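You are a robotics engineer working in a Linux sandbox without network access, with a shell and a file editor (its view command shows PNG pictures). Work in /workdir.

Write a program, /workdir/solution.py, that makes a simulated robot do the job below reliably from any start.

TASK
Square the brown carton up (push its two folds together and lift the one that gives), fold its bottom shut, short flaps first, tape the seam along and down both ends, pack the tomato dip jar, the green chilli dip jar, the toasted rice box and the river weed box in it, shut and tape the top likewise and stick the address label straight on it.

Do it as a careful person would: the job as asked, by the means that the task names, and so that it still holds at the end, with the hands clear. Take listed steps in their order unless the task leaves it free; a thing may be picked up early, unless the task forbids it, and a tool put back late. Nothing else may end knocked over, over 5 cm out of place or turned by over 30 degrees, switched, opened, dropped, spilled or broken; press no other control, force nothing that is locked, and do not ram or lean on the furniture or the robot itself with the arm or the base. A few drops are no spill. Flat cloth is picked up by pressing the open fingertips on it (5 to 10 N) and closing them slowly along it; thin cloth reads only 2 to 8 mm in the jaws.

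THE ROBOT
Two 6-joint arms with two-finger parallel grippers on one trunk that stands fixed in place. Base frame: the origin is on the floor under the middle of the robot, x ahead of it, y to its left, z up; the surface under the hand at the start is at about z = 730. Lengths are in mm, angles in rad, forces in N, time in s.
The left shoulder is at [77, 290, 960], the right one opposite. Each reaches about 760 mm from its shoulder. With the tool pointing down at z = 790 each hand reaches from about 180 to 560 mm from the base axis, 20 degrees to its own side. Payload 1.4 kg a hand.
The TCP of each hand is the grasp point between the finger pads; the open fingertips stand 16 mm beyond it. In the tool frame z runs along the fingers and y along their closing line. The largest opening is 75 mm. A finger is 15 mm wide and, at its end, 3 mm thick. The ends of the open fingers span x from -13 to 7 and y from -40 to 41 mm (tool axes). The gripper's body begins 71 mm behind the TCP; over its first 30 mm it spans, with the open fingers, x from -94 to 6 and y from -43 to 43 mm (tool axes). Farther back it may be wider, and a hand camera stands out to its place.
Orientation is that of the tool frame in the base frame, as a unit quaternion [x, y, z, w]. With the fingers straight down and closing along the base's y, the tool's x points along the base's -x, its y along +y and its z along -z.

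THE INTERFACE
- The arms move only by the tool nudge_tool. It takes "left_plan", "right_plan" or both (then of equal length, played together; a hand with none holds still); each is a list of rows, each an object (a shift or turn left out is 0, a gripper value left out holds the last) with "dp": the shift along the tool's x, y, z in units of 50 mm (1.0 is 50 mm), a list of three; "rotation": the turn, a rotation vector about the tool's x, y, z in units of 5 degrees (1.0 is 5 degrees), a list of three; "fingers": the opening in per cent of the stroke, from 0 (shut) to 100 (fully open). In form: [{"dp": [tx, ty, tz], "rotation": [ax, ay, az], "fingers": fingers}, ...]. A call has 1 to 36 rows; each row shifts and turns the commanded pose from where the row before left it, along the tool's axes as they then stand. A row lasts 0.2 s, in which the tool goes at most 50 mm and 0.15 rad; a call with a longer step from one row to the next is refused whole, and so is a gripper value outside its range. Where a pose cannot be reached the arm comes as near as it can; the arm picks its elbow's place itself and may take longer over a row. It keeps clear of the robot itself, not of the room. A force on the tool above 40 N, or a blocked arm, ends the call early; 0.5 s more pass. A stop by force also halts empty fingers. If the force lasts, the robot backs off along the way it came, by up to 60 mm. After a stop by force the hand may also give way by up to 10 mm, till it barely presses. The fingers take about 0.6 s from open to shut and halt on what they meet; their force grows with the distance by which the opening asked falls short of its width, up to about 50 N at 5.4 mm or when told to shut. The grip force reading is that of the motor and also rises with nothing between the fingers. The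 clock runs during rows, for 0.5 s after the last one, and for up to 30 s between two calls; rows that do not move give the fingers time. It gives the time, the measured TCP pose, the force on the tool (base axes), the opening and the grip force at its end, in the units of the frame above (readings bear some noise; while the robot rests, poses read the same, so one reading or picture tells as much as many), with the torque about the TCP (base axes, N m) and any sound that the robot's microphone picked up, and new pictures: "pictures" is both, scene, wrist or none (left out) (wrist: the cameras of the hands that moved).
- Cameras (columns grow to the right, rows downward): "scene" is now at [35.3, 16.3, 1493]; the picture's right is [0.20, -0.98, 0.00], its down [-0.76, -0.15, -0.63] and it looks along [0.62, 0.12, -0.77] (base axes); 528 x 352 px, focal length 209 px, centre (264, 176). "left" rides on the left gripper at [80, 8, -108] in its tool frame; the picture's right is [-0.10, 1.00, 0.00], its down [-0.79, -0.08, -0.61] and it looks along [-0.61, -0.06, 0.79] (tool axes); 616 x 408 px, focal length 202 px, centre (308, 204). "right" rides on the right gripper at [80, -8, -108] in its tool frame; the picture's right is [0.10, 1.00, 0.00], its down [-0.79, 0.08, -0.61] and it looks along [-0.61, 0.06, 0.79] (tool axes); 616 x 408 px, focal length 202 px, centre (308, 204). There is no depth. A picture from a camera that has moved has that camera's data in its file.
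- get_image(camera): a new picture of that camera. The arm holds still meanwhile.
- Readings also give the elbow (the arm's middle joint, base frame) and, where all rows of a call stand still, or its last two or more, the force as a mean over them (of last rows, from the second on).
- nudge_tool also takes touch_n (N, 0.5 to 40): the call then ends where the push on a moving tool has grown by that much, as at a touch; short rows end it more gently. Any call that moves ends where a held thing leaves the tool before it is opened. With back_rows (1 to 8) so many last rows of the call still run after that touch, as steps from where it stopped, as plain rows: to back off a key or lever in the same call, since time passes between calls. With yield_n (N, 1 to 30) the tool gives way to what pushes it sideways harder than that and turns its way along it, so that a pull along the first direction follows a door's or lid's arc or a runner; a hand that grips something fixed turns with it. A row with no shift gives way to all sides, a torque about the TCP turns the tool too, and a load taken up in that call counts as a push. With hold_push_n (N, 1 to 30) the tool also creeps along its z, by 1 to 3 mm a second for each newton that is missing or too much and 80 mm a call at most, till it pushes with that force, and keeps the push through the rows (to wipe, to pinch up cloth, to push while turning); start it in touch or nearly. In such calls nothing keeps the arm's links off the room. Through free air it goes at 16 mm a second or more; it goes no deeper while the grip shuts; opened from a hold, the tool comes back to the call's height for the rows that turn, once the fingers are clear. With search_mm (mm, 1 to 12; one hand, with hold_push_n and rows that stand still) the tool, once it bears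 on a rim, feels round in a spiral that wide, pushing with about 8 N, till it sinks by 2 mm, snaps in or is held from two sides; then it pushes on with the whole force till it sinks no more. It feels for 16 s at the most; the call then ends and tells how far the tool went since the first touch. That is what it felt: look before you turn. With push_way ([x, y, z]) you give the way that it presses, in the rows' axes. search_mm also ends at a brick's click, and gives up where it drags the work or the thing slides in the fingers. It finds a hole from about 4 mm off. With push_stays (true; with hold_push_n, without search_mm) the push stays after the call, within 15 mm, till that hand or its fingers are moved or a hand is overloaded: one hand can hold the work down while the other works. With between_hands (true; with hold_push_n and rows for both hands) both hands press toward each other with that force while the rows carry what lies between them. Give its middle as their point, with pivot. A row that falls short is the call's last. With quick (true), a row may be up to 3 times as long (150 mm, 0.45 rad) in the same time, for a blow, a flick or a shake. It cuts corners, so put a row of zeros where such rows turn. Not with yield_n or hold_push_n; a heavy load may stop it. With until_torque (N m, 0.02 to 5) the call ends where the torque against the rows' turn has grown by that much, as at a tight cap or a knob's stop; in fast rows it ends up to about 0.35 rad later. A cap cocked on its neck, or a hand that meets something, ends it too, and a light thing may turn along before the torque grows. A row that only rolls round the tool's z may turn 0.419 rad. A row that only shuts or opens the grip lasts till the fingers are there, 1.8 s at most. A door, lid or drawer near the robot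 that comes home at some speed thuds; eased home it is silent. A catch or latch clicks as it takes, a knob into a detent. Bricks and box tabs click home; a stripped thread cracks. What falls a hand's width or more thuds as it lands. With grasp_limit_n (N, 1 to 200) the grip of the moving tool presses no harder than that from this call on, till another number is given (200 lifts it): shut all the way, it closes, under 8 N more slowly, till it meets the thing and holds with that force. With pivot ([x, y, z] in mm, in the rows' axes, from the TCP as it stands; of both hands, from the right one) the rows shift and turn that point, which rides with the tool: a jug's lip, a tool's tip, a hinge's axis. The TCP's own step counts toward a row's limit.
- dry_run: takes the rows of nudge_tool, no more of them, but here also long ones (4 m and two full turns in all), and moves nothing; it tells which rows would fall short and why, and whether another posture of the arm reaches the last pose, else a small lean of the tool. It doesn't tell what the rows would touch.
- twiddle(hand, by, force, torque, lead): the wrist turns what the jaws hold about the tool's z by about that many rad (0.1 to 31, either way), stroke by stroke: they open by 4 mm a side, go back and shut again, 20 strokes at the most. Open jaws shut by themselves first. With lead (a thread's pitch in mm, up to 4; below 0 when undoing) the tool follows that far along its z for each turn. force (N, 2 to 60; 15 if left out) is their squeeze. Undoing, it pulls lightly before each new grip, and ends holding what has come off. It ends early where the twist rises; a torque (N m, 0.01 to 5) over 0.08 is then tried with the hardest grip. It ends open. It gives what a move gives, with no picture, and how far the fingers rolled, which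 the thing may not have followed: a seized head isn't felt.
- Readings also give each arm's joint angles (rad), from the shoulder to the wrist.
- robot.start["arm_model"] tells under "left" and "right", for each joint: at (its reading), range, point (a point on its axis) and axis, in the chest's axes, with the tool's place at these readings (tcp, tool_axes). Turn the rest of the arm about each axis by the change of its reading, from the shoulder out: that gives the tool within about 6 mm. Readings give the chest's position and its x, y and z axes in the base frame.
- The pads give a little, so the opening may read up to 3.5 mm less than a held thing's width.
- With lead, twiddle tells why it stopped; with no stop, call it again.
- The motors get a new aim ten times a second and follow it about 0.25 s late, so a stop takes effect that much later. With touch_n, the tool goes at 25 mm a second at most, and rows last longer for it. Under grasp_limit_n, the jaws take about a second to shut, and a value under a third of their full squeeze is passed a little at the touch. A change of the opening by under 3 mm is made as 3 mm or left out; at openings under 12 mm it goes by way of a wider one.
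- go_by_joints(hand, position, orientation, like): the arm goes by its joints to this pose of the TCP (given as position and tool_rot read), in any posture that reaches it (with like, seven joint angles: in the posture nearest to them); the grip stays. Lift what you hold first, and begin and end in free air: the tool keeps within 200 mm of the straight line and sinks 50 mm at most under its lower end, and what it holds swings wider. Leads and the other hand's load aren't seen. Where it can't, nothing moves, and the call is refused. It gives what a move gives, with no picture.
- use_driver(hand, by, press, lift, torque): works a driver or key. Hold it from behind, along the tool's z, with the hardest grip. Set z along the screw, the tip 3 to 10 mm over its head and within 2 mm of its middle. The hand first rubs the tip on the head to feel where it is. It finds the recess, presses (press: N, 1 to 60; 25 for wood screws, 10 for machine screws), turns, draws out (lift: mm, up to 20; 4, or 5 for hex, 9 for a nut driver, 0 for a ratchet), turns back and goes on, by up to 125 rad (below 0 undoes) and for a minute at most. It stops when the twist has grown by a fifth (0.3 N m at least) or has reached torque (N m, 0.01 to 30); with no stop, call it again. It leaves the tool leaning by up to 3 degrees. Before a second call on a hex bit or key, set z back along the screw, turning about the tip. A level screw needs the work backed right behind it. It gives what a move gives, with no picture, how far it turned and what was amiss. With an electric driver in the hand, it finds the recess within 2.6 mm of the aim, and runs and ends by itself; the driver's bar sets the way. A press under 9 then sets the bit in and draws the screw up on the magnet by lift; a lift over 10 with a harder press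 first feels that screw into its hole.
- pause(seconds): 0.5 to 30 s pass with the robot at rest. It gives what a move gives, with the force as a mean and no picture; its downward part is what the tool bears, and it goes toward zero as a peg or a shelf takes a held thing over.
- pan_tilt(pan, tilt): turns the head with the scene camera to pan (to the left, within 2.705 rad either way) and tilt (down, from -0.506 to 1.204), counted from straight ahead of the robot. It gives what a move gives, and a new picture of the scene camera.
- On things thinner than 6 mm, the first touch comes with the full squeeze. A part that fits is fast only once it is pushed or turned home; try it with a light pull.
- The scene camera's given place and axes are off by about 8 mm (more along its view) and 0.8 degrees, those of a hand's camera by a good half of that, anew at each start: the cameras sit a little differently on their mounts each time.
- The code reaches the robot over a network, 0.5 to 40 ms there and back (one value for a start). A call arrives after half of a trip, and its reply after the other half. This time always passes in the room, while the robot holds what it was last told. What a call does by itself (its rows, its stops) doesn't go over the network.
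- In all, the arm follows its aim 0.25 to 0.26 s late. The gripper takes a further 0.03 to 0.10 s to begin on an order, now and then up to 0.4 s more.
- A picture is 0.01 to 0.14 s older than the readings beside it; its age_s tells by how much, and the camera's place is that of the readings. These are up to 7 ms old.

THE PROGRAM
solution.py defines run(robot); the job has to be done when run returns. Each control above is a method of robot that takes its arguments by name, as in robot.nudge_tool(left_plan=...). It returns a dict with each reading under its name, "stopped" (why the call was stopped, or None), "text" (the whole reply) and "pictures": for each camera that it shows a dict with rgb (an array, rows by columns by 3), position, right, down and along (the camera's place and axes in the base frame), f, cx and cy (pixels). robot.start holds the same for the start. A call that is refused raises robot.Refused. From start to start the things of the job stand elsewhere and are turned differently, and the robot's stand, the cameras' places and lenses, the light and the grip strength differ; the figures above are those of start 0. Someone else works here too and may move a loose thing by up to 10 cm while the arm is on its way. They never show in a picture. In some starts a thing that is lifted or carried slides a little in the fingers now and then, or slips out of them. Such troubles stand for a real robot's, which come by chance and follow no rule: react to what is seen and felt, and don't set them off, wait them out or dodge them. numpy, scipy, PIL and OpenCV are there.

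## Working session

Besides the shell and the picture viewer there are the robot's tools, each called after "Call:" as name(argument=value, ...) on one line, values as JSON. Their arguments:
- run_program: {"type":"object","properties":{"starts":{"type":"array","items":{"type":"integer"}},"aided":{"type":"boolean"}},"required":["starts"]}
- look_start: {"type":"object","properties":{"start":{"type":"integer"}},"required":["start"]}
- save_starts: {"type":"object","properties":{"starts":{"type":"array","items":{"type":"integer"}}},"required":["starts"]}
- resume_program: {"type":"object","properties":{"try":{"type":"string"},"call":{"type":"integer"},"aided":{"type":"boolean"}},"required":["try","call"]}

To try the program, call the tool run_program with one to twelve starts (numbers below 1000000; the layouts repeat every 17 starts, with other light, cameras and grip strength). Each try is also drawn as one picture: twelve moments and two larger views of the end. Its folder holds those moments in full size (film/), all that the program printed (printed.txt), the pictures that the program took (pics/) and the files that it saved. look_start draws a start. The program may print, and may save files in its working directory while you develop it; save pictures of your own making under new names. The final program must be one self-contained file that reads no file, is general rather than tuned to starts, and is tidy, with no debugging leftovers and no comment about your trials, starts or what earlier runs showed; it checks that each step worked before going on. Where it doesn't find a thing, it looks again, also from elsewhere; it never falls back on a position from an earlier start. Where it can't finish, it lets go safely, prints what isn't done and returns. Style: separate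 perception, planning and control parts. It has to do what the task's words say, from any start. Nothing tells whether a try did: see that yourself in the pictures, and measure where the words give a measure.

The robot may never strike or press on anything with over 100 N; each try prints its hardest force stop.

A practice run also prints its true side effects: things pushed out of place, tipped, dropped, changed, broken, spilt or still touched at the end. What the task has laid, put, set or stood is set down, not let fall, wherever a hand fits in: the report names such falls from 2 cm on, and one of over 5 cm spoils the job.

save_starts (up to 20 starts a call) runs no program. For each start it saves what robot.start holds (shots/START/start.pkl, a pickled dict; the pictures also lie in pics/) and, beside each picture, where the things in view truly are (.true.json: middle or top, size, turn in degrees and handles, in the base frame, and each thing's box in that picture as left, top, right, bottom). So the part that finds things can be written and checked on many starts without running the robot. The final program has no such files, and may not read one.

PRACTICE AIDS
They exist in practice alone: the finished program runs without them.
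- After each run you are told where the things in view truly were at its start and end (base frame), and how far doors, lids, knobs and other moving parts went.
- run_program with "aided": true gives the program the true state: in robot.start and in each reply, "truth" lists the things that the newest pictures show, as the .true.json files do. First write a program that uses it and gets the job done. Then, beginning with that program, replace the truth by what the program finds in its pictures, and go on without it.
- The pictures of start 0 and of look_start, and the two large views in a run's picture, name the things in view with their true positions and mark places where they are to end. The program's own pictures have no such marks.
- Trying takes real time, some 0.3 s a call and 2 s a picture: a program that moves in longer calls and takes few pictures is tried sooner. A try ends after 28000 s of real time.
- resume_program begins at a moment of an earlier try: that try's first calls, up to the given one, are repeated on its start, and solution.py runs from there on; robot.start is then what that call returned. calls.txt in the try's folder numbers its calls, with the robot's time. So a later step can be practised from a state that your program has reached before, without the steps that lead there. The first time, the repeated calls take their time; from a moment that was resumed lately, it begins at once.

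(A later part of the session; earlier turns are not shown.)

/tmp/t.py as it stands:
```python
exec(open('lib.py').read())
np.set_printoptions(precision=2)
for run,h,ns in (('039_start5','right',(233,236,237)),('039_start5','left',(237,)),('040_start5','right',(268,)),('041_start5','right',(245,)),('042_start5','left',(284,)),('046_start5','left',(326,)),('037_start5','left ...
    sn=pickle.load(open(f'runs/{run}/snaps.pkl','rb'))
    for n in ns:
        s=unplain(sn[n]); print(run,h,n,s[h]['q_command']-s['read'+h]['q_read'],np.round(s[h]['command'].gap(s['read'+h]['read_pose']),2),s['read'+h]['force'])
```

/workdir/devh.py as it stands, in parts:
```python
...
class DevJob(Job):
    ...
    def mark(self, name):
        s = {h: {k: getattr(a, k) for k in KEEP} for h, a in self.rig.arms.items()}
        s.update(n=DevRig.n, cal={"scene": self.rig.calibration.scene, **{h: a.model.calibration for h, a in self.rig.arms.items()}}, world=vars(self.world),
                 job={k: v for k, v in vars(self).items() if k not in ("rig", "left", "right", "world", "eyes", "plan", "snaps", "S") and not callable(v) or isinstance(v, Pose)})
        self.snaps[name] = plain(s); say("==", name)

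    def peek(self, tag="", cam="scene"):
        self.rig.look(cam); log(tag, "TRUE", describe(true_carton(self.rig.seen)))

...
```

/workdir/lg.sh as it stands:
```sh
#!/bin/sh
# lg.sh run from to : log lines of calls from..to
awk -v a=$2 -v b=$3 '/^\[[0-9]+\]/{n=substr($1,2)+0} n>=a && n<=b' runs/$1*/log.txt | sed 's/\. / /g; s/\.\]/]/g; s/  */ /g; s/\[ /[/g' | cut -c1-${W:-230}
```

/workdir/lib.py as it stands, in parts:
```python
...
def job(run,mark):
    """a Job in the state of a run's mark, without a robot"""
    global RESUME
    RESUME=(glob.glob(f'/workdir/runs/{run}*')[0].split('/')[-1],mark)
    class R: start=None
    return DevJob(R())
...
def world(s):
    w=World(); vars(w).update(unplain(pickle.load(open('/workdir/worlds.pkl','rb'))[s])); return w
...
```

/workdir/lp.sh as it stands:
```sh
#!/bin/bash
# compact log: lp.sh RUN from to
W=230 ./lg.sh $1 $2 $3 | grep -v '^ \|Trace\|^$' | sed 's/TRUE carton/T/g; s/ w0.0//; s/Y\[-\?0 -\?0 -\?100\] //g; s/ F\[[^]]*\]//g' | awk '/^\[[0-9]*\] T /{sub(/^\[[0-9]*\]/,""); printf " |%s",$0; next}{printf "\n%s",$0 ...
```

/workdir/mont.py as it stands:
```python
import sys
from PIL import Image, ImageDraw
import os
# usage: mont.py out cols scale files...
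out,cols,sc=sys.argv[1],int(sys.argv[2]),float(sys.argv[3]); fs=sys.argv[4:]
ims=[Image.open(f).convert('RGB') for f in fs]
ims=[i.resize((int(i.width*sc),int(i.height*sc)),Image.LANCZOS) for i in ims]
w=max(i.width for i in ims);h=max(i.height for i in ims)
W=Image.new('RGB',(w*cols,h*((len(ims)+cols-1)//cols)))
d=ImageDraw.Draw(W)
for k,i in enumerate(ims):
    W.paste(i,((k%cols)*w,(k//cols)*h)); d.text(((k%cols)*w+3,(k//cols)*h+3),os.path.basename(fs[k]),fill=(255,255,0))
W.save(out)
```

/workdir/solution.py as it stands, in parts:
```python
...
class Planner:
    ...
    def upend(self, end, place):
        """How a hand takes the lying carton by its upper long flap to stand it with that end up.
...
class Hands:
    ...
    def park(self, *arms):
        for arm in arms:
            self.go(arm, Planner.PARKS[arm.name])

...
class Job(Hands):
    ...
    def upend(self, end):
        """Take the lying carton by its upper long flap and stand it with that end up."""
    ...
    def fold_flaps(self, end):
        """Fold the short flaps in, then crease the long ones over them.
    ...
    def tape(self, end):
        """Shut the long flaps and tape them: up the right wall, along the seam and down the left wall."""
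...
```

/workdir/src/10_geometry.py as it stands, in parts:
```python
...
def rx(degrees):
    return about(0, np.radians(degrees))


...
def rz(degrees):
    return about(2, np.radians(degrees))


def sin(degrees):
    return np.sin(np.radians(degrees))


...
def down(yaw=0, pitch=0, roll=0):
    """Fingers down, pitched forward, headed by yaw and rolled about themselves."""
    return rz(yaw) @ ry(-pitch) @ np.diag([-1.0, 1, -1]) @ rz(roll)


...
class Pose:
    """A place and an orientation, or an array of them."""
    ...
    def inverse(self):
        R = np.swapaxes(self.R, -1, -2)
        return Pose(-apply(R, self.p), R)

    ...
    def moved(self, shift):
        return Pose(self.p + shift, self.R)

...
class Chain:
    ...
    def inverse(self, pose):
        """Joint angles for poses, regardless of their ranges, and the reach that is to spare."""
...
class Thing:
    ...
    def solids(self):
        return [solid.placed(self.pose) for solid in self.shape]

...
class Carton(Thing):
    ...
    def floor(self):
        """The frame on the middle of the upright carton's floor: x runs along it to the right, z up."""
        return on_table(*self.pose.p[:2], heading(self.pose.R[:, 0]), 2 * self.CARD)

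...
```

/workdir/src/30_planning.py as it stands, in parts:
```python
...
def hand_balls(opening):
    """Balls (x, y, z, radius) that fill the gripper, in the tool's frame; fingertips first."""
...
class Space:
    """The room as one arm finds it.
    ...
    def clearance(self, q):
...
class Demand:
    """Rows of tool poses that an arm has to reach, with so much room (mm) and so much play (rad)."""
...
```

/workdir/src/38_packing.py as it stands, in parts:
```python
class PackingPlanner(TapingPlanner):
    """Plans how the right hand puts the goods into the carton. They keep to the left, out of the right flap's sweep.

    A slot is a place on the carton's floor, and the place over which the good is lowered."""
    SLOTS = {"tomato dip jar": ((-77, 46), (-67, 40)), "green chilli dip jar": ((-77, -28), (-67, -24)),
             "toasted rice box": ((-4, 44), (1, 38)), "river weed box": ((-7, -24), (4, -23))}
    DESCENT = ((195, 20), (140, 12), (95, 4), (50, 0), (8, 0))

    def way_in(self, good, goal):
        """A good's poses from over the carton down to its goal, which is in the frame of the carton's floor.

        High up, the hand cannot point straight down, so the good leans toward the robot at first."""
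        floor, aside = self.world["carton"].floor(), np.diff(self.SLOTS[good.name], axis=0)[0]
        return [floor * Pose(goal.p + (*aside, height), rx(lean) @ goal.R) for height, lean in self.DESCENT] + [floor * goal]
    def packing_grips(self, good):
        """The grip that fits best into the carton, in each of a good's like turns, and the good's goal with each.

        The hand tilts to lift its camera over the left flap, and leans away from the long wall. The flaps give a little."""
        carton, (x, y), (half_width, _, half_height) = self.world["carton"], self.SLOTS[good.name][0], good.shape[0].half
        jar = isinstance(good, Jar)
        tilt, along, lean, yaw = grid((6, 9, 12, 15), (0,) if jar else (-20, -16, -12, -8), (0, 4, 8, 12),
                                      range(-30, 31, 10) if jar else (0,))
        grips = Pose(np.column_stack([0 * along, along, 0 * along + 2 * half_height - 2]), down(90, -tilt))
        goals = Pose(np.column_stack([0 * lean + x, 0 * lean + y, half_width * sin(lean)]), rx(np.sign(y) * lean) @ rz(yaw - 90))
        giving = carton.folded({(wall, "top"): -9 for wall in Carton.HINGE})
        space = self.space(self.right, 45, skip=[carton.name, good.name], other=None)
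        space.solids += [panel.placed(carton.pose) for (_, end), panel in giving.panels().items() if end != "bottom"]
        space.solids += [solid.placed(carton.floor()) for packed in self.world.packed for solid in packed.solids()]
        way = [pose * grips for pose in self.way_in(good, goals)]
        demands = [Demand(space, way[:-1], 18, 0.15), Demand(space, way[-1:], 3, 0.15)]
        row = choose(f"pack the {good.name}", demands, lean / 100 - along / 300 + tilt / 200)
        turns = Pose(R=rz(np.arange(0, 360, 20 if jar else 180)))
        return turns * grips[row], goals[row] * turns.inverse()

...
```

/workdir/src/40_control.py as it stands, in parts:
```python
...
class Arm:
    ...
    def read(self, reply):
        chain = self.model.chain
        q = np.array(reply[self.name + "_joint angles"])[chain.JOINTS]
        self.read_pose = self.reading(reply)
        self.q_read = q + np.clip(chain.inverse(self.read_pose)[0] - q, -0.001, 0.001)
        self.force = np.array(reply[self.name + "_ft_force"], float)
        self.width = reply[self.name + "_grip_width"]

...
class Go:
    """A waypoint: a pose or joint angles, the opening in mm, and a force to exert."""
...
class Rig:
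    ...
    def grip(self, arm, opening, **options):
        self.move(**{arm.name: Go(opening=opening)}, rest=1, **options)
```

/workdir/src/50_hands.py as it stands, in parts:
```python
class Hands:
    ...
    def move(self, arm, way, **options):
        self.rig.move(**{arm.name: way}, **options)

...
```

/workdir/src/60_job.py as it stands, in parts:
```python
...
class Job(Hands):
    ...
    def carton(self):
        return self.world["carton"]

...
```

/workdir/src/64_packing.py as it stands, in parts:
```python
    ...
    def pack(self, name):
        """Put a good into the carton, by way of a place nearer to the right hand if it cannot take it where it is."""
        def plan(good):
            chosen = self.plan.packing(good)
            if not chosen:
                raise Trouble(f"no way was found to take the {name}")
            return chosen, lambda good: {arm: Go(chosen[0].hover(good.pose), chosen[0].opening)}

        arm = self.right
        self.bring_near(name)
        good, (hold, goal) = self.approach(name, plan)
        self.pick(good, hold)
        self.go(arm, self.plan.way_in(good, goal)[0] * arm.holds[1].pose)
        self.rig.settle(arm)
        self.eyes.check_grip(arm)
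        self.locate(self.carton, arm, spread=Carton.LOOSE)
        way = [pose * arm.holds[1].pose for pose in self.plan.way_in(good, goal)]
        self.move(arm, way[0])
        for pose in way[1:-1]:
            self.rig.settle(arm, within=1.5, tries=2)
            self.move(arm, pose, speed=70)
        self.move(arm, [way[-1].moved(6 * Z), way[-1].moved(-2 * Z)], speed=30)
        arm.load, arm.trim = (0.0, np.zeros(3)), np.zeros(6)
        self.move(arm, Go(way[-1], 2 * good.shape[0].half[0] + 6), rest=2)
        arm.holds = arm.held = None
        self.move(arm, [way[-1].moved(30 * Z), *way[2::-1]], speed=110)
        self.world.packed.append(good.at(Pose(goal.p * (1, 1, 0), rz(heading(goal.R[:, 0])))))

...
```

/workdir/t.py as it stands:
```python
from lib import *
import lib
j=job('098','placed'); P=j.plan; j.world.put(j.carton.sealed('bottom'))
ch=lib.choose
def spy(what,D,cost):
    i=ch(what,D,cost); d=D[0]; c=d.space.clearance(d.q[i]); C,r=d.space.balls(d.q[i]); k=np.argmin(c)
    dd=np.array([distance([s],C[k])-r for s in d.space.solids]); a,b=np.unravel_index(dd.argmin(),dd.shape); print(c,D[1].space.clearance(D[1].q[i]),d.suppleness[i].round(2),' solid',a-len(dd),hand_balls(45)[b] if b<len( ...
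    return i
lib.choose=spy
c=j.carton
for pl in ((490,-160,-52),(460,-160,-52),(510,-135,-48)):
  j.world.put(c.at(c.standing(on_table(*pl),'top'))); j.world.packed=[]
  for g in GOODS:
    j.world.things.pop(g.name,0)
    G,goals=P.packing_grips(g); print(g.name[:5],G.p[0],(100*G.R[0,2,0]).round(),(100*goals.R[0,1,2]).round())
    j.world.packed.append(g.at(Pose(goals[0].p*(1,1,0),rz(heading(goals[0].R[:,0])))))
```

Call:
resume_program(try="098_start5", call=519, aided=true)

```text
start 5: the program ran to its end; ended at 865 s after 212 calls; force stops 0; side effects: none; picture: runs/099_start5/film.png
truly, at the start (base frame, mm): brown carton middle [442.0, -131.0, 732.0], turned -83.0 degrees; tomato dip jar middle [474.0, 133.0, 763.0], turned -75.0 degrees; brown carton inside top [400.0, -136.0, 808.0], turned -83.0 degrees; green chilli dip jar middle [381.0, 132.0, 763.0], turned -157.0 degrees; toasted rice box middle [627.0, 25.0, 750.0], turned 73.0 degrees; river weed box middle [582.0, 121.0, 747.0], turned -123.0 degrees; address label middle [736.0, 132.0, 805.0], turned -97.0 degrees; brown carton left bottom flap middle [356.0, -112.0, 738.0], turned to 0.0 degrees (shut 90.0, open 0.0); brown carton front bottom flap middle [356.0, -142.0, 732.0], turned to 0.0 degrees (shut 90.0, open 0.0); brown carton left wall middle [438.0, -101.0, 738.0], turned to 2.0 degrees (shut 90.0, open 0.0); brown carton back bottom flap middle [376.0, -291.0, 741.0], turned to 0.0 degrees (shut 90.0, open 0.0); black die middle [516.0, 440.0, 742.0], turned -90.0 degrees; brass die middle [516.0, 360.0, 742.0], turned -90.0 degrees; brown carton back wall middle [461.0, -280.0, 741.0], turned to 178.0 degrees (shut 90.0, open 0.0); brown carton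 left top flap middle [520.0, -91.0, 738.0], turned to 0.0 degrees (shut 90.0, open 0.0); brown carton front top flap middle [528.0, -120.0, 732.0], turned to 0.0 degrees (shut 90.0, open 0.0)
truly, at the end (base frame, mm): brown carton middle [554.0, -111.0, 780.0], turned -51.0 degrees; brown carton inside top [495.0, -159.0, 738.0], turned -51.0 degrees; toasted rice box middle [523.0, -127.0, 756.0], turned -138.0 degrees; river weed box middle [482.0, -174.0, 755.0], turned 46.0 degrees; address label middle [736.0, 132.0, 805.0], turned -97.0 degrees; black die middle [516.0, 440.0, 742.0], turned -90.0 degrees; brass die middle [516.0, 360.0, 742.0], turned -90.0 degrees; copper die middle [516.0, 280.0, 742.0], turned -90.0 degrees
truly, parts that move: brown carton left bottom flap turns from 90 (shut) to 0 (open) degrees: 0 at the start, 0 to 90 on the way, 89.8 at the end; brown carton front bottom flap turns from 90 (shut) to 0 (open) degrees: 0 at the start, 0 to 90.2 on the way, 90.1 at the end; brown carton left wall turns from 90 (shut) to 0 (open) degrees: 2 at the start, 2 to 89.9 on the way, 89.9 at the end; brown carton back bottom flap turns from 90 (shut) to 0 (open) degrees: 0 at the start, 0 to 90.3 on the way, 90 at the end; brown carton back wall turns from 90 (shut) to 0 (open) degrees: 178 at the start, 90.1 to 178 on the way, 90.1 at the end; brown carton left top flap turns from 90 (shut) to 0 (open) degrees: 0 at the start, 0 to 0 on the way, 0 at the end; brown carton front top flap turns from 90 (shut) to 0 (open) degrees: 0 at the start, -7.4 to 1.1 on the way, -0.6 at the end; brown carton back top flap turns from 90 (shut) to 0 (open) degrees: 1.2 at the start, -0.6 to 1.4 on the way, -0.6 at the end
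[578] == tomato
[611] == green
[670] == toasted
[729] == river
[731] == packed
calls 731
```

```bash
cd /workdir && ./lp.sh 099 519 731 | grep -v "plan" | sed 's/Fb=[0-9]* //g; s/[RBL]b=[0-9]* \?//g' | awk '/find|TRUE|==|>>/{printf "\n%s\n",substr($0,1,230); next}{sub(/^\[[0-9]*\] /,""); sub(/ w[0-9.]*$/,""); sub(/.*lag/,""); printf "%s",$0}' | grep -v '^$' | head -70; python mont.py pics/b.png 3 0.6 $(ls runs/099_start5/pics/*right.png | tail -1) runs/099_start5/film/11*.png $(ls runs/099_start5/pics/*scene.png | tail -1)
```

```text
[520] find [] tomato [459 168 730] yaw 14 | moved [3 1 -0] | TRUE [([464.0, 170.0, 763.0], -75.0, 0)]
[0 0 -2]
[522] find ['left'] tomato [457 169 730] yaw 14 | moved [-2 1 -0] | TRUE [([464.0, 170.0, 763.0], -75.0, 0)]
[-2 2 -2][1 -1 1][1 0 1][-1 0 -1][-1 1 -4][0 -0 1][0 0 0][1 0 2][4 -1 12][-2 0 7][2 -3 3][0 -0 -1][-3 2 -7][-2 1 -1][-2 1 -1][-0 0 3]
[540] find ['left'] tomato [427 48 730] yaw 14 | moved [3 -1 -0] | TRUE [([434.0, 50.0, 763.0], -76.0, 0)]
[541] find [] None | moved None | TRUE [([434.0, 50.0, 763.0], -76.0, 0)]
[-1 -0 -1]
[543] find [] tomato [429 48 730] yaw 13 | moved [2 1 -0] | TRUE [([434.0, 50.0, 763.0], -76.0, 0)]
[2 -0 -2]
[546] find ['right'] tomato [429 51 730] yaw 14 | moved [-0 3 -0] | TRUE [([434.0, 50.0, 763.0], -76.0, 0)]
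[3 1 -1][-2 -1 -1][-1 -0 1][1 2 4][1 -1 -4][2 3 4][0 0 1][0 0 1][6 5 16][4 2 13][1 2 4][-0 0 1]
[563] find ['right'] carton [488 -161 779] yaw -52 Y[0 -1 100] sh 90 | moved [0 -2 -1] | T [493 -159 780] yaw -52 sh 90 
[-0 -0 -2][-0 0 -3][-1 0 -2][-0 -0 -1][-4 0 -2][-1 -1 -1][1 0 0][1 1 1][1 -0 1][0 0 1][-2 -1 -4][-2 -2 -5][-2 -1 -2][1 -0 3]
[578] TRUE [('tomato', array([-71., 54., 33]), 65.0, 0), ('green ', array([-297., 96., 26]), -157.0, 0), ('toaste', array([-61., 224., 13]), 73.0, 0), ('river ', array([-165., 247., 10]), -123.0, 0)]
[578] == tomato
[579] find [] green [377 130 730] yaw 0 | moved [1 -0 -0] | TRUE [([381.0, 132.0, 763.0], -157.0, 0)]
[-0 0 -3]
[582] find ['right'] green [376 133 730] yaw 0 | moved [-1 2 -0] | TRUE [([381.0, 132.0, 763.0], -157.0, 0)]
[-1 0 -3][0 -1 -0][1 -2 -3][1 1 2][1 1 0][1 1 1][3 8 18][3 4 12][1 1 -2][-1 -0 -4][-1 -0 -2]
[598] find ['right'] carton [490 -159 779] yaw -52 Y[0 -1 100] sh 90 | moved [1 2 1] | T [493 -159 780] yaw -52 sh 90 
[-2 -1 0][-2 -1 1][1 0 2][1 1 -1][0 -1 1][-3 -2 -2][-0 -1 -0][1 -0 -1][-1 0 -3][2 1 -1][2 1 2][0 0 3]
[611] TRUE [('tomato', array([-71., 51., 33]), 65.0, 0), ('green ', array([-74., -28., 33]), 1.0, 0), ('toaste', array([-61., 221., 13]), 73.0, 0), ('river ', array([-165., 245., 10]), -123.0, 0)]
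[611] == green
[612] find [] toaste [624 24 730] yaw 73 | moved [0 -0 -0] | TRUE [([627.0, 25.0, 750.0], 73.0, 0)]
[-1 -1 -1][5 -1 1]
[616] find ['left'] toaste [619 26 730] yaw 73 | moved [-5 3 -0] | TRUE [([627.0, 25.0, 750.0], 73.0, 0)]
[2 0 4][1 -0 3][0 -0 2][-1 1 -1][-2 0 -9][-1 0 -2][-1 0 -4][-2 1 -4][6 -2 15][-3 2 -3][2 -1 3][0 -1 2][0 -0 1][-1 2 -8][-3 1 -6][-1 -0 -3][3 -2 3]
[635] find ['left'] toaste [396 3 730] yaw -16 | moved [3 -0 0] | TRUE [([400.0, 4.0, 750.0], -17.0, 0)]
[636] find [] toaste [397 3 730] yaw -16 | moved [0 -1 -0] | TRUE [([400.0, 4.0, 750.0], -17.0, 0)]
[-2 1 -0][-0 -3 -5]
[640] find ['right'] toaste [398 4 730] yaw -17 | moved [1 1 0] | TRUE [([400.0, 4.0, 750.0], -17.0, 0)]
[-0 1 -2][1 -0 -0][1 -2 -1][1 -0 1][0 -1 0][1 0 3][2 2 10][-0 3 3][1 2 2][-1 -0 0]
[655] find ['right'] carton [488 -159 779] yaw -52 Y[-0 -2 100] sh 90 | moved [-2 0 -0] | T [492 -159 780] yaw -52 sh 90 
[1 -2 -4][-1 -1 -0][-0 0 -1][1 1 -1][-0 1 -1][-0 0 -1][-0 0 -1][-2 -0 1][-1 1 3][3 1 5][1 -0 -2][2 0 -2][2 1 -1][-0 -2 2]
[670] TRUE [('tomato', array([-69., 53., 33]), 66.0, 0), ('green ', array([-72., -27., 33]), 1.0, 0), ('toaste', array([-2., 42., 20]), -141.0, 0), ('river ', array([-162., 247., 10]), -123.0, 0)]
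[670] == toasted
[671] find [] river [576 120 730] yaw 56 | moved [-1 0 0] | TRUE [([582.0, 121.0, 747.0], -123.0, 0)]
[1 2 -0][3 -1 0]
[675] find ['left'] river [574 122 730] yaw 57 | moved [-3 3 -0] | TRUE [([582.0, 121.0, 747.0], -123.0, 0)]
[-0 1 1][0 -0 1][1 -1 2][1 0 1][2 -1 -3][-0 0 -1][-2 -0 -1][-3 -0 -2][1 -0 8][-1 2 2][1 -0 1][-1 1 -1][-1 0 -1][-3 2 -6][-2 1 -2][-1 1 -2][-1 1 1]
[694] find ['left'] river [427 48 730] yaw 57 | moved [3 -0 0] | TRUE [([434.0, 50.0, 747.0], -123.0, 0)]
[695] find [] river [428 48 730] yaw 57 | moved [1 -0 0] | TRUE [([434.0, 50.0, 747.0], -123.0, 0)]
[1 -1 -0][0 2 -6]
[698] find ['right'] river [429 51 730] yaw 57 | moved [1 3 0] | TRUE [([434.0, 50.0, 747.0], -123.0, 0)]
[0 2 -5][-0 -0 0][1 -4 -1][1 2 4][-1 0 -0][-0 2 4][3 6 13][-0 1 7][1 0 -0][0 1 -1][0 1 -1]
[714] find ['right'] carton [491 -160 778] yaw -51 Y[-1 -1 100] sh 90 | moved [3 -1 -1] | T [494 -159 780] yaw -51 sh 90 
[-1 -0 -1][-3 -2 -4][-2 -1 -2][0 1 -0][2 2 2][-0 2 -0][1 0 3][2 -1 -0][-0 -0 2][-0 0 -1][-4 -0 -7]
[726] >> the right forearm leant on something, up to 4 N
[-16 4 -12]
[727] >> the right forearm leant on something, up to 4 N
[-12 3 -9][0 0 3]
[729] TRUE [('tomato', array([-71., 52., 33]), 66.0, 0), ('green ', array([-75., -27., 33]), 2.0, 0), ('toaste', array([-6., 45., 19]), -138.0, 3), ('river ', array([5., -16., 18]), 46.0, 0)]
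[729] == river
[2 1 0]
[731] TRUE None
[731] == packed
```

View /workdir/pics/b.png

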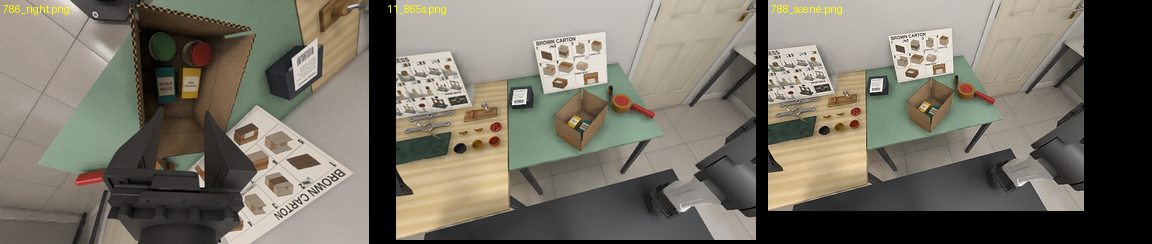

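```bash
cd /workdir && python - <<'E'
s=open('src/38_packing.py').read()
s=s.replace('''        demands = [Demand(space, way[:-1], 18, 0.15), Demand(space, way[-1:], 3, 0.15)]
''','''        wrist = Space(self.right.model, 45, [], carton.solids(), free_balls=len(hand_balls(0)))
        demands = [Demand(space, way[:-1], 16, 0.15), Demand(space, way[-1:], 3, 0.15), Demand(wrist, way[-1:], 16, 0.15)]
''')
s=s.replace("(6, 9, 12, 15)","(3, 6, 9, 12, 15)").replace("(-20, -16, -12, -8), (0, 4, 8, 12)","range(-16, 5, 4), range(-8, 13, 4)").replace("half_width * sin(lean)","half_width * np.abs(sin(lean))").replace("lean / 100 -","np.abs(lean) / 100 -")
s=s.replace("((-7, -24), (4, -23))","((-7, -16), (1, -16))").replace("((-4, 44), (1, 38))","((-4, 43), (1, 38))")
s=s.replace("2 * half_height - 2","2 * half_height - 1")
open('src/38_packing.py','w').write(s)
E
sed -i 's/print(c,D\[1\].space.clearance(D\[1\].q\[i\]),/print(c,D[1].space.clearance(D[1].q[i]),D[2].space.clearance(D[2].q[i]),/' t.py; python t.py; python - <<'E'
import sys; sys.path.insert(0,'/workdir')
from lib import *
j=job('099','toasted'); m=j.right.model; c=j.carton
G=c.floor()*Pose((-7,-24,22.5*sin(4)),rx(-4)@rz(-90))*Pose((0,-8,33),down(90,-6))
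sp=Space(m,45,[],c.solids(),free_balls=len(hand_balls(0)))
for h in (0,8,14): print(h,sp.clearance(m.inverse(G.moved(h*Z))[0]))
E
```

```text
[79.  40.  29.5 19.8 17.3] [9.6] [39.9] 1.0  solid -8 [ 2. 24. 13.  3.] tomat [ 0.  0. 65.] 5.0 -14.0
[71.4 32.6 29.  22.1 15.3] [10.3] [24.1] 1.0  solid -1 [-14.  24.   4.   4.] green [ 0.  0. 65.] 10.0 0.0
[77.7 36.3 24.  15.8 10.6] [4.4] [16.3] 1.0  solid -3 [  86.    0. -116.   24.] toast [ 0. -4. 39.] 5.0 -21.0
[55.1 32.8 19.7 14.4  7.8] [4.4] [7.8] 1.0  solid -8 [-80.   33.5 -55.   14. ] river [ 0.  0. 34.] 5.0 0.0
[79.  40.  29.5 19.8 17.3] [9.6] [39.9] 1.0  solid -8 [ 2. 24. 13.  3.] tomat [ 0.  0. 65.] 5.0 -14.0
[71.4 32.6 29.  22.1 15.3] [10.3] [24.1] 1.0  solid -1 [-14.  24.   4.   4.] green [ 0.  0. 65.] 10.0 0.0
[77.7 36.3 24.  15.8 10.6] [4.4] [16.3] 1.0  solid -3 [  86.    0. -116.   24.] toast [ 0. -4. 39.] 5.0 -21.0
[55.1 32.8 19.7 14.4  7.8] [4.4] [7.6] 1.0  solid -8 [-80.   33.5 -55.   14. ] river [ 0.  0. 34.] 5.0 0.0
[79.  40.  29.5 19.8 17.3] [9.6] [39.9] 1.0  solid -8 [ 2. 24. 13.  3.] tomat [ 0.  0. 65.] 5.0 -14.0
[71.4 32.6 29.  22.1 15.3] [10.3] [24.1] 1.0  solid -1 [-14.  24.   4.   4.] green [ 0.  0. 65.] 10.0 0.0
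[77.7 36.3 24.  15.8 10.6] [4.4] [16.2] 1.0  solid -3 [  86.    0. -116.   24.] toast [ 0. -4. 39.] 5.0 -21.0
[55.1 32.8 19.7 14.4  7.8] [4.4] [8.3] 1.0  solid -8 [-80.   33.5 -55.   14. ] river [ 0.  0. 34.] 5.0 0.0
0 -2.158916282072372
8 3.937592540565852
14 8.922079189004478
```

```bash
cd /workdir && python - <<'E'
s=open('src/38_packing.py').read()
s=s.replace("Demand(wrist, way[-1:], 16, 0.15)","Demand(wrist, way[-1:], 28, 0.15)").replace("((-7, -16), (1, -16))","((-7, -14), (1, -14))")
open('src/38_packing.py','w').write(s)
s=open('src/64_packing.py').read()
a=s.index("        self.move(arm, [way[-1].moved(6 * Z)"); b=s.index("        self.world.packed.append")
s=s[:a]+'''        self.move(arm, way[-1].moved(4 * Z), speed=30)
        arm.load, arm.trim = (0.0, np.zeros(3)), np.zeros(6)
        self.move(arm, Go())
        self.rig.grip(arm, good.GIRTH + 10)
        arm.holds = arm.held = None
        self.move(arm, [way[-1].moved(30 * Z), *way[2::-1]], speed=110)
'''+s[b:]
open('src/64_packing.py','w').write(s)
E
python t.py | head -4; grep -n "right\b.*w[0-9]\|R .*w4[0-9]" runs/099_start5/log.txt | awk '{print $1,$NF}' | awk '$2!=p{printf "%s ",$0} {p=$2}'; grep -n "class View" -A75 src/20_perception.py
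```

```text
[79.  40.  29.5 19.8 17.3] [9.6] [39.9] 1.0  solid -8 [ 2. 24. 13.  3.] tomat [ 0.  0. 65.] 5.0 -14.0
[71.5 32.8 28.8 21.2 14.7] [9.5] [29.7] 1.0  solid -4 [ -8.  -33.5 -55.   14. ] green [ 0.  0. 65.] 5.0 0.0
[77.7 36.3 24.  15.8 10.6] [4.4] [16.3] 1.0  solid -3 [  86.    0. -116.   24.] toast [ 0. -4. 39.] 5.0 -21.0
[55.7 30.8 15.8 14.1  7.7] [4.6] [16.3] 1.0  solid -8 [-80.  -33.5 -55.   14. ] river [ 0.  0. 34.] 5.0 -7.0
38:[554] w42.6 70:[588] w42.8 133:[656] w43.0 136:[659] w42.8 185:[704] w42.2 14:class View:
15-    """One picture, with the camera's pose (x right, y down, z ahead)."""
16-
17-    def __init__(self, name, picture):
18-        self.name, self.rgb = name, np.asarray(picture["rgb"])
19-        self.f, self.centre = picture["f"], vec(picture["cx"], picture["cy"])
20-        R = np.array([picture["right"], picture["down"], picture["along"]], float).T
21-        self.given = Pose(picture["position"], Rotation.from_matrix(R).as_matrix())
22-        self.pose, self.q, self.opening = self.given, None, None
23-        self.cast, self.table_level = np.zeros(2), 135.0
24-        self.blockers, self.screens = np.zeros((0, 4)), []
25-        self.cache = {}
26-
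27-    def project(self, points, pose=None):
28-        local = (pose or self.pose).local(points)
29-        depth = local[..., 2]
30-        return local[..., :2] / np.maximum(depth, 8)[..., None] * self.f + self.centre, depth
31-
32-    def at_height(self, pixels, z):
33-        flat = (np.asarray(pixels, float) - self.centre) / self.f
34-        rays = np.concatenate([flat, np.ones_like(flat[..., :1])], -1) @ self.pose.R.T
35-        return self.pose.p + rays * ((z - self.pose.p[2]) / np.minimum(rays[..., 2:], -1e-3))
36-
37-    @staticmethod
38-    def sample(image, pixels, outside=np.nan):
39-        return map_coordinates(image, [pixels[..., 1] - 0.5, pixels[..., 0] - 0.5], order=1, cval=outside)
40-
41-    def colours(self):
42-        if "colours" not in self.cache:
43-            self.cache["colours"] = cv2.GaussianBlur(self.rgb.astype(np.float32), (0, 0), 0.6)
44-        return self.cache["colours"]
45-
46-    def chroma(self):
47-        logs = np.log(self.colours() + 4)
48-        return logs[..., [0, 2]] - logs[..., 1:2] - self.cast
49-
50-    def likeness(self, *paints):
51-        """For each pixel, from 0 to 1, how much it looks like one of the paints."""
52-        for paint in set(paints) - set(self.cache):
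53-            off = (((self.chroma() - PAINTS[paint][:2]) / PAINTS[paint][2:]) ** 2).sum(-1)
54-            self.cache[paint] = (1 / (1 + off ** 3)).astype(np.float32)
55-            if paint == "white":
56-                self.cache[paint] *= np.clip(self.colours()[..., 1] / self.table_level * 3 - 2.2, 0, 1)
57-        return np.maximum.reduce([self.cache[paint] for paint in paints])
58-
59-    def balance(self):
60-        """The camera's colour cast and its brightness, as the green table shows them."""
61-        chroma, level = self.chroma() - PAINTS["table"][:2], self.colours()[..., 1]
62-        cast = np.zeros(2)
63-        for width in (0.13, 0.08, 0.06):
64-            table = (norm(chroma - cast) < width) & (level > 60)
65-            if table.sum() < 400:
66-                return self.cast, self.table_level
67-            cast = np.median(chroma[table], 0)
68-        return self.cast + cast, float(np.median(level[table]))
69-
70-    def sees(self, points, border=4):
71-        """Whether points lie in the picture with no screen and no part of the robot before them."""
72-        pixels, depth = self.project(points)
73-        free = (depth > 25) & (np.abs(pixels - self.centre) < self.centre - border).all(-1)
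74-        rays, balls = points - self.pose.p, self.blockers[:, :3] - self.pose.p
75-        free &= self.pose.p[0] + rays[..., 0] * np.clip(
76-            (self.pose.p[2] - PLATE_TOP) / np.maximum(-rays[..., 2], 1), 0, 1) > PLATE_FRONT + 4
77-        for screen in self.screens:
78-            free &= ~screen.hides(self.pose.p, points)
79-        along = unit(rays) @ balls.T
80-        aside = np.sqrt(np.maximum((balls ** 2).sum(1) - along ** 2, 0))
81-        hidden = (aside < self.blockers[:, 3] + 2) & (along > 0) & (along < norm(rays)[..., None] + 5)
82-        return free & ~hidden[..., norm(balls) > self.blockers[:, 3] + 15].any(-1)
83-
84-    def share(self, points, *paints):
85-        """The part of some points that shows a paint, and the part of them that is in sight."""
86-        seen = self.sees(points)
87-        values = self.sample(self.likeness(*paints), self.project(points[seen])[0], 0)
88-        return (float((values > 0.5).mean()) if seen.any() else 0.0), float(seen.mean())
89-
```

```bash
cd /workdir
cat > x.py <<'E'
RESUME=('099_start*','packed')
def main(j):
    L,R=j.left,j.right; P=j.plan
    j.fold_flaps('top'); j.peek(); j.mark('folded2')
    j.tape('top'); j.park(R); j.peek(); j.mark('taped2')
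E
cat src/*.py devh.py x.py > solution.py; python fake.py 5 v; grep plan /tmp/fk/log5.txt | cut -c1-180
```

```text
5 6s [791] == folded2 [887] == taped2 calls 887
[731] plan crease 0.0s Touch([ 0.  75.  -1.8] z[   0.    0. -100.] x[-72.  69.   0.])
[737] plan crease 0.0s Touch([-0.  75.  -1.8] z[ 19.  13. -97.] x[-60.  80.  -2.])
[743] plan flap_turn 0.0s Hold(left <[-85.  60.   0.] x[-34. -94.   0.] z[ 94. -34.   0.]> 30)
[748] plan fold 0.5s Fold(right -52.0 z[ 35.  35. -87.] x[ 46. -87. -17.])
[764] plan fold 0.9s Fold(left -30.0 z[  1.  37. -93.] x[-66. -69. -28.])
[778] plan crease 0.0s Touch([30.  75.  -1.8] z[ 17. -16. -97.] x[-81. -58.  -5.])
[784] plan crease 0.2s Touch([-30.   75.   -1.8] z[ 25.  67. -70.] x[-97.  18. -18.])
[791] plan stroke 0.0s Stroke(Hold(right <[-76. -16.  27.] x[90. -0. 44.] z[ 44.  -0. -90.]> 55) 66.0)
[798] plan shutting 0.0s Touch([55.  0.  0.] z[ 45. -55. -71.] x[-45.  55. -71.])
[814] plan steadying 0.4s Touch([ 50. -30.   0.] z[-14. -88. -45.] x[ 23.  42. -88.])
```

Call:
resume_program(try="099_start5", call=731, aided=true)

```text
start 5: the program ran to its end; ended at 942 s after 52 calls; force stops 0; side effects: carton right top is still touched; carton front top is still touched; picture: runs/100_start5/film.png
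truly, at the start (base frame, mm): brown carton middle [442.0, -131.0, 732.0], turned -83.0 degrees; tomato dip jar middle [474.0, 133.0, 763.0], turned -75.0 degrees; brown carton inside top [400.0, -136.0, 808.0], turned -83.0 degrees; green chilli dip jar middle [381.0, 132.0, 763.0], turned -157.0 degrees; toasted rice box middle [627.0, 25.0, 750.0], turned 73.0 degrees; river weed box middle [582.0, 121.0, 747.0], turned -123.0 degrees; address label middle [736.0, 132.0, 805.0], turned -97.0 degrees; brown carton left bottom flap middle [356.0, -112.0, 738.0], turned to 0.0 degrees (shut 90.0, open 0.0); brown carton front bottom flap middle [356.0, -142.0, 732.0], turned to 0.0 degrees (shut 90.0, open 0.0); brown carton left wall middle [438.0, -101.0, 738.0], turned to 2.0 degrees (shut 90.0, open 0.0); brown carton back bottom flap middle [376.0, -291.0, 741.0], turned to 0.0 degrees (shut 90.0, open 0.0); black die middle [516.0, 440.0, 742.0], turned -90.0 degrees; brass die middle [516.0, 360.0, 742.0], turned -90.0 degrees; brown carton back wall middle [461.0, -280.0, 741.0], turned to 178.0 degrees (shut 90.0, open 0.0); brown carton left top flap middle [520.0, -91.0, 738.0], turned to 0.0 degrees (shut 90.0, open 0.0); brown carton front top flap middle [528.0, -120.0, 732.0], turned to 0.0 degrees (shut 90.0, open 0.0)
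truly, at the end (base frame, mm): brown carton middle [557.0, -110.0, 780.0], turned -51.0 degrees; green chilli dip jar middle [425.0, -116.0, 770.0], turned 0.0 degrees; toasted rice box middle [526.0, -126.0, 756.0], turned -139.0 degrees; river weed box middle [483.0, -172.0, 755.0], turned 46.0 degrees; address label middle [736.0, 132.0, 805.0], turned -97.0 degrees; brown carton right top flap middle [553.0, -229.0, 790.0], turned to 155.0 degrees (shut 90.0, open 0.0); brown carton right wall middle [563.0, -241.0, 780.0], turned to 89.9 degrees (shut 90.0, open 0.0); brown carton right bottom flap middle [540.0, -211.0, 736.0], turned to 89.7 degrees (shut 90.0, open 0.0); brown carton left top flap middle [448.0, -97.0, 850.0], turned to 48.3 degrees (shut 90.0, open 0.0); brown carton front top flap middle [557.0, -110.0, 866.0], turned to -0.2 degrees (shut 90.0, open 0.0); brown carton back bottom flap middle [466.0, -182.0, 732.0], turned to 90.0 degrees (shut 90.0, open 0.0); brown carton back wall middle [437.0, -206.0, 780.0], turned to 90.1 degrees (shut 90.0, open 0.0); brown carton left wall middle [430.0, -75.0, 780.0], turned to 89.9 degrees (shut 90.0, open 0.0); brown carton left bottom flap middle [454.0, -104.0, 735.0], turned to 89.7 degrees (shut 90.0, open 0.0); brown carton back top flap middle [436.0, -206.0, 866.0], turned to -0.6 degrees (shut 90.0, open 0.0); red tape gun middle [572.0, -454.0, 759.0], turned 40.0 degrees
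truly, parts that move: brown carton left bottom flap turns from 90 (shut) to 0 (open) degrees: 0 at the start, 0 to 89.7 on the way, 89.7 at the end; brown carton front bottom flap turns from 90 (shut) to 0 (open) degrees: 0 at the start, 0 to 90.2 on the way, 90 at the end; brown carton left wall turns from 90 (shut) to 0 (open) degrees: 2 at the start, 2 to 89.9 on the way, 89.9 at the end; brown carton back bottom flap turns from 90 (shut) to 0 (open) degrees: 0 at the start, 0 to 90.1 on the way, 90 at the end; brown carton back wall turns from 90 (shut) to 0 (open) degrees: 178 at the start, 90.1 to 178 on the way, 90.1 at the end; brown carton left top flap turns from 90 (shut) to 0 (open) degrees: 0 at the start, 0 to 96.5 on the way, 48.3 at the end; brown carton front top flap turns from 90 (shut) to 0 (open) degrees: 0 at the start, -0.6 to 0.4 on the way, -0.2 at the end; brown carton back top flap turns from 90 (shut) to 0 (open) degrees: 1.1 at the start, -0.6 to 1.1 on the way, -0.6 at the end
[783] !! Trouble('a move ended early: stopped in row 4 (left hand): the arm was blocked; the commanded pose is now the measured one') fold_flaps:2634 push_flap:2683 bear:2242 bear:2120 move:2029 play:2918 play:2092
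calls 783
```

```bash
cd /workdir && ./lp.sh 100 731 783 | sed 's/Fb=[0-9]* //g; s/[RBL]b=[0-9]* \?//g' | cut -c1-200; ls runs/100_start5/film
```

```text
[731] plan crease 0.0s Touch([0 75 -1.8] z[0 0 -100] x[-72 69 0])
[732] R [421 -74 911] lag[-1 -1 2]
[734] find ['right'] carton [491 -162 778] yaw -51 Y[-0 -1 100] sh 90 Ft=-3 Rt=-3 | moved [-1 -2 0] | T [495 -159 780] yaw -51 sh 90 
[735] R [420 -72 911] lag[-2 -2 2]
[736] R [417 -75 912] lag[1 0 2]
[737] R [418 -75 915] lag[-0 0 -1]
[738] R [418 -75 914] lag[0 0 -0]
[739] R [418 -75 901] lag[0 1 -3] p[-0 -0 -6]
[740] R [464 -134 842] lag[1 2 4] p[-0 -0 -6]
[741] R [466 -136 819] lag[3 1 4] p[-0 -0 -6]
[742] R [455 -123 903] lag[1 2 0]
[744] find ['right'] carton [491 -159 779] yaw -51 Y[-0 -1 100] sh 90 Rt=-3 Lt=49 | moved [-0 2 1] | T [495 -159 780] yaw -51 sh 90 Lt=48
[744] plan crease 0.0s Touch([-0 75 -1.8] z[19 13 -97] x[-60 80 -2])
[745] R [557 -247 914] lag[2 2 -1]
[748] find ['right'] carton [492 -160 780] yaw -50 Y[-0 -2 100] sh 90 Lt=49 | moved [1 -0 1] | T [495 -159 780] yaw -51 sh 90 Lt=48
[749] R [558 -245 914] lag[1 1 -1]
[750] R [559 -243 914] lag[-0 0 -1]
[751] R [560 -242 912] lag[-1 -1 1]
[752] R [560 -243 912] lag[-1 -0 1]
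[753] R [559 -244 901] lag[0 1 -3] p[-0 -0 -6]
[754] R [507 -184 834] lag[5 -2 13] p[-0 -0 -6]
[755] R [507 -182 816] lag[3 0 7] p[-0 -0 -6]
[756] R [519 -196 897] lag[3 -2 7]
[758] find ['right'] carton [489 -160 781] yaw -50 Y[-0 -1 100] sh 90 Rt=50 Lt=49 | moved [-3 -0 1] | T [495 -159 780] yaw -51 sh 90 Rt=50 Lt=48
[758] plan flap_turn 0.0s Hold(left <[-85 60 0] x[-34 -94 0] z[94 -34 0]> 30)
[759] R [133 -565 982] lag[-1 0 3]
[761] L [472 -19 905] lag[-2 0 -1] w31.4
[763] find ['left'] carton [490 -160 780] yaw -51 sh 90 Rt=50 Lt=49 | moved [1 0 -1] | T [495 -159 780] yaw -51 sh 90 Rt=50 Lt=48
[764] L [473 -17 901] lag[1 1 -0] w31.4
[765] L [473 -16 901] lag[0 0 -0] w31.4
[766] L [506 -54 882] lag[-1 -3 0] w31.4
[767] L [506 -55 882] lag[-0 -2 0] w2.4
[767] plan fold 0.3s Fold(right -52.0 z[35 35 -87] x[46 -87 -17])
[768] R [580 -193 879] lag[2 1 -2]
[770] find ['right'] carton [490 -160 780] yaw -51 Y[1 -0 100] sh 90 Rt=49 Lt=55 | moved [0 -0 0] | T [495 -158 780] yaw -52 sh 90 Rt=50 Lt=48
[771] R [581 -193 878] lag[2 -0 -1]
[772] R [584 -193 878] lag[-1 -0 -1]
[773] R [584 -193 877] lag[-1 -0 -0]
[774] R [578 -187 864] lag[-2 1 1]
[775] L [506 -55 882] lag[-0 -2 0] p[0 -0 -1] w2.4 R [574 -184 857] lag[1 1 4] p[-0 0 -0]
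[776] L [506 -56 883] lag[-0 -1 -1] p[0 -0 -2] w2.4 R [572 -181 854] lag[1 1 4] p[-0 0 -1]
[777] L [507 -56 884] lag[-1 -1 -2] p[1 -1 -4] w2.4 R [570 -178 850] lag[1 0 4] p[-1 1 -1]
[778] L [507 -56 885] lag[-1 -0 -3] p[1 -1 -4] w2.4 R [566 -173 834] lag[1 -0 3] p[-1 1 -3]
[779] L [507 -56 885] lag[-1 -1 -3] p[0 0 -4] w2.4 R [567 -173 824] lag[-1 2 -0] p[-0 -0 -5]
[780] L [508 -56 885] lag[-3 -1 -3] p[-1 1 -4] w2.4 R [569 -177 813] lag[-4 7 -2] p[1 -1 -5]
[781] L [509 -56 887] lag[-3 -1 -5] p[-2 2 -4] w2.4 R [562 -181 789] lag[4 11 9] p[2 -2 -5]
[782] L [509 -57 887] lag[-3 0 -5] p[-2 3 -4] w2.4 R [557 -190 768] lag[13 15 19] p[2 -3 -4]
[783] STOP stopped in row 4 (left hand): the arm was blocked; the commanded pose is now the measured one
[783] L [507 -54 882] lag[0 0 0] w2.4 R [563 -193 761] lag[0 0 0]
<run_path>.Trouble: a move ended early: stopped in row 4 (left hand): the arm was blocked; the commanded pose is now the measured one
[783] !! Trouble('a move ended early: stopped in row 4 (left hand): the arm was blocked; the commanded pose is now the measured one') fold_flaps:2634 push_flap:2683 bear:2242 bear:2120 move:2029 play:
00_601s.png
01_634s.png
02_703s.png
03_740s.png
04_779s.png
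05_827s.png
06_870s.png
07_887s.png
08_890s.png
09_907s.png
10_925s.png
11_942s.png
```

```bash
cd /workdir && grep -n "^\[78[0-3]\]" runs/100_start5/log.txt | cut -c1-260; tail -3 runs/100_start5/calls.txt | cut -c1-300; grep -n "^\[2[5-9][0-9]\]" runs/092_start5/log.txt | grep -A22 "plan fold.*right" | cut -c1-170 | tail -16; python mont.py pics/b.png 2 1 runs/100_start5/film/1[01]*.png
```

```text
45:[780]      L [508. -56. 885.] lag[-3. -1. -3.] p[-1.  1. -4.] F[-0.  0.  5.] w2.4 R [ 569. -177.  813.] lag[-4.  7. -2.] p[ 1. -1. -5.] F[ 0. -0.  4.] w0.0
46:[781]      L [509. -56. 887.] lag[-3. -1. -5.] p[-2.  2. -4.] F[-2.  1.  5.] w2.4 R [ 562. -181.  789.] lag[ 4. 11.  9.] p[ 2. -2. -5.] F[-2.  1.  3.] w0.0
47:[782]      L [509. -57. 887.] lag[-3.  0. -5.] p[-2.  3. -4.] F[ 2. -1.  6.] w2.4 R [ 557. -190.  768.] lag[13. 15. 19.] p[ 2. -3. -4.] F[-3.  1.  2.] w0.0
48:[783]    STOP stopped in row 4 (left hand): the arm was blocked; the commanded pose is now the measured one
49:[783]      L [507. -54. 882.] lag[0. 0. 0.] w2.4 R [ 563. -193.  761.] lag[0. 0. 0.] w0.0
50:[783] Traceback (most recent call last):
85:[783] !! Trouble('a move ended early: stopped in row 4 (left hand): the arm was blocked; the commanded pose is now the measured one') fold_flaps:2634 push_flap:2683 bear:2242 bear:2120 move:2029 play:2918 play:2092
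781 938.5 s nudge_tool
782 939.8 s nudge_tool
783 941.6 s nudge_tool
```

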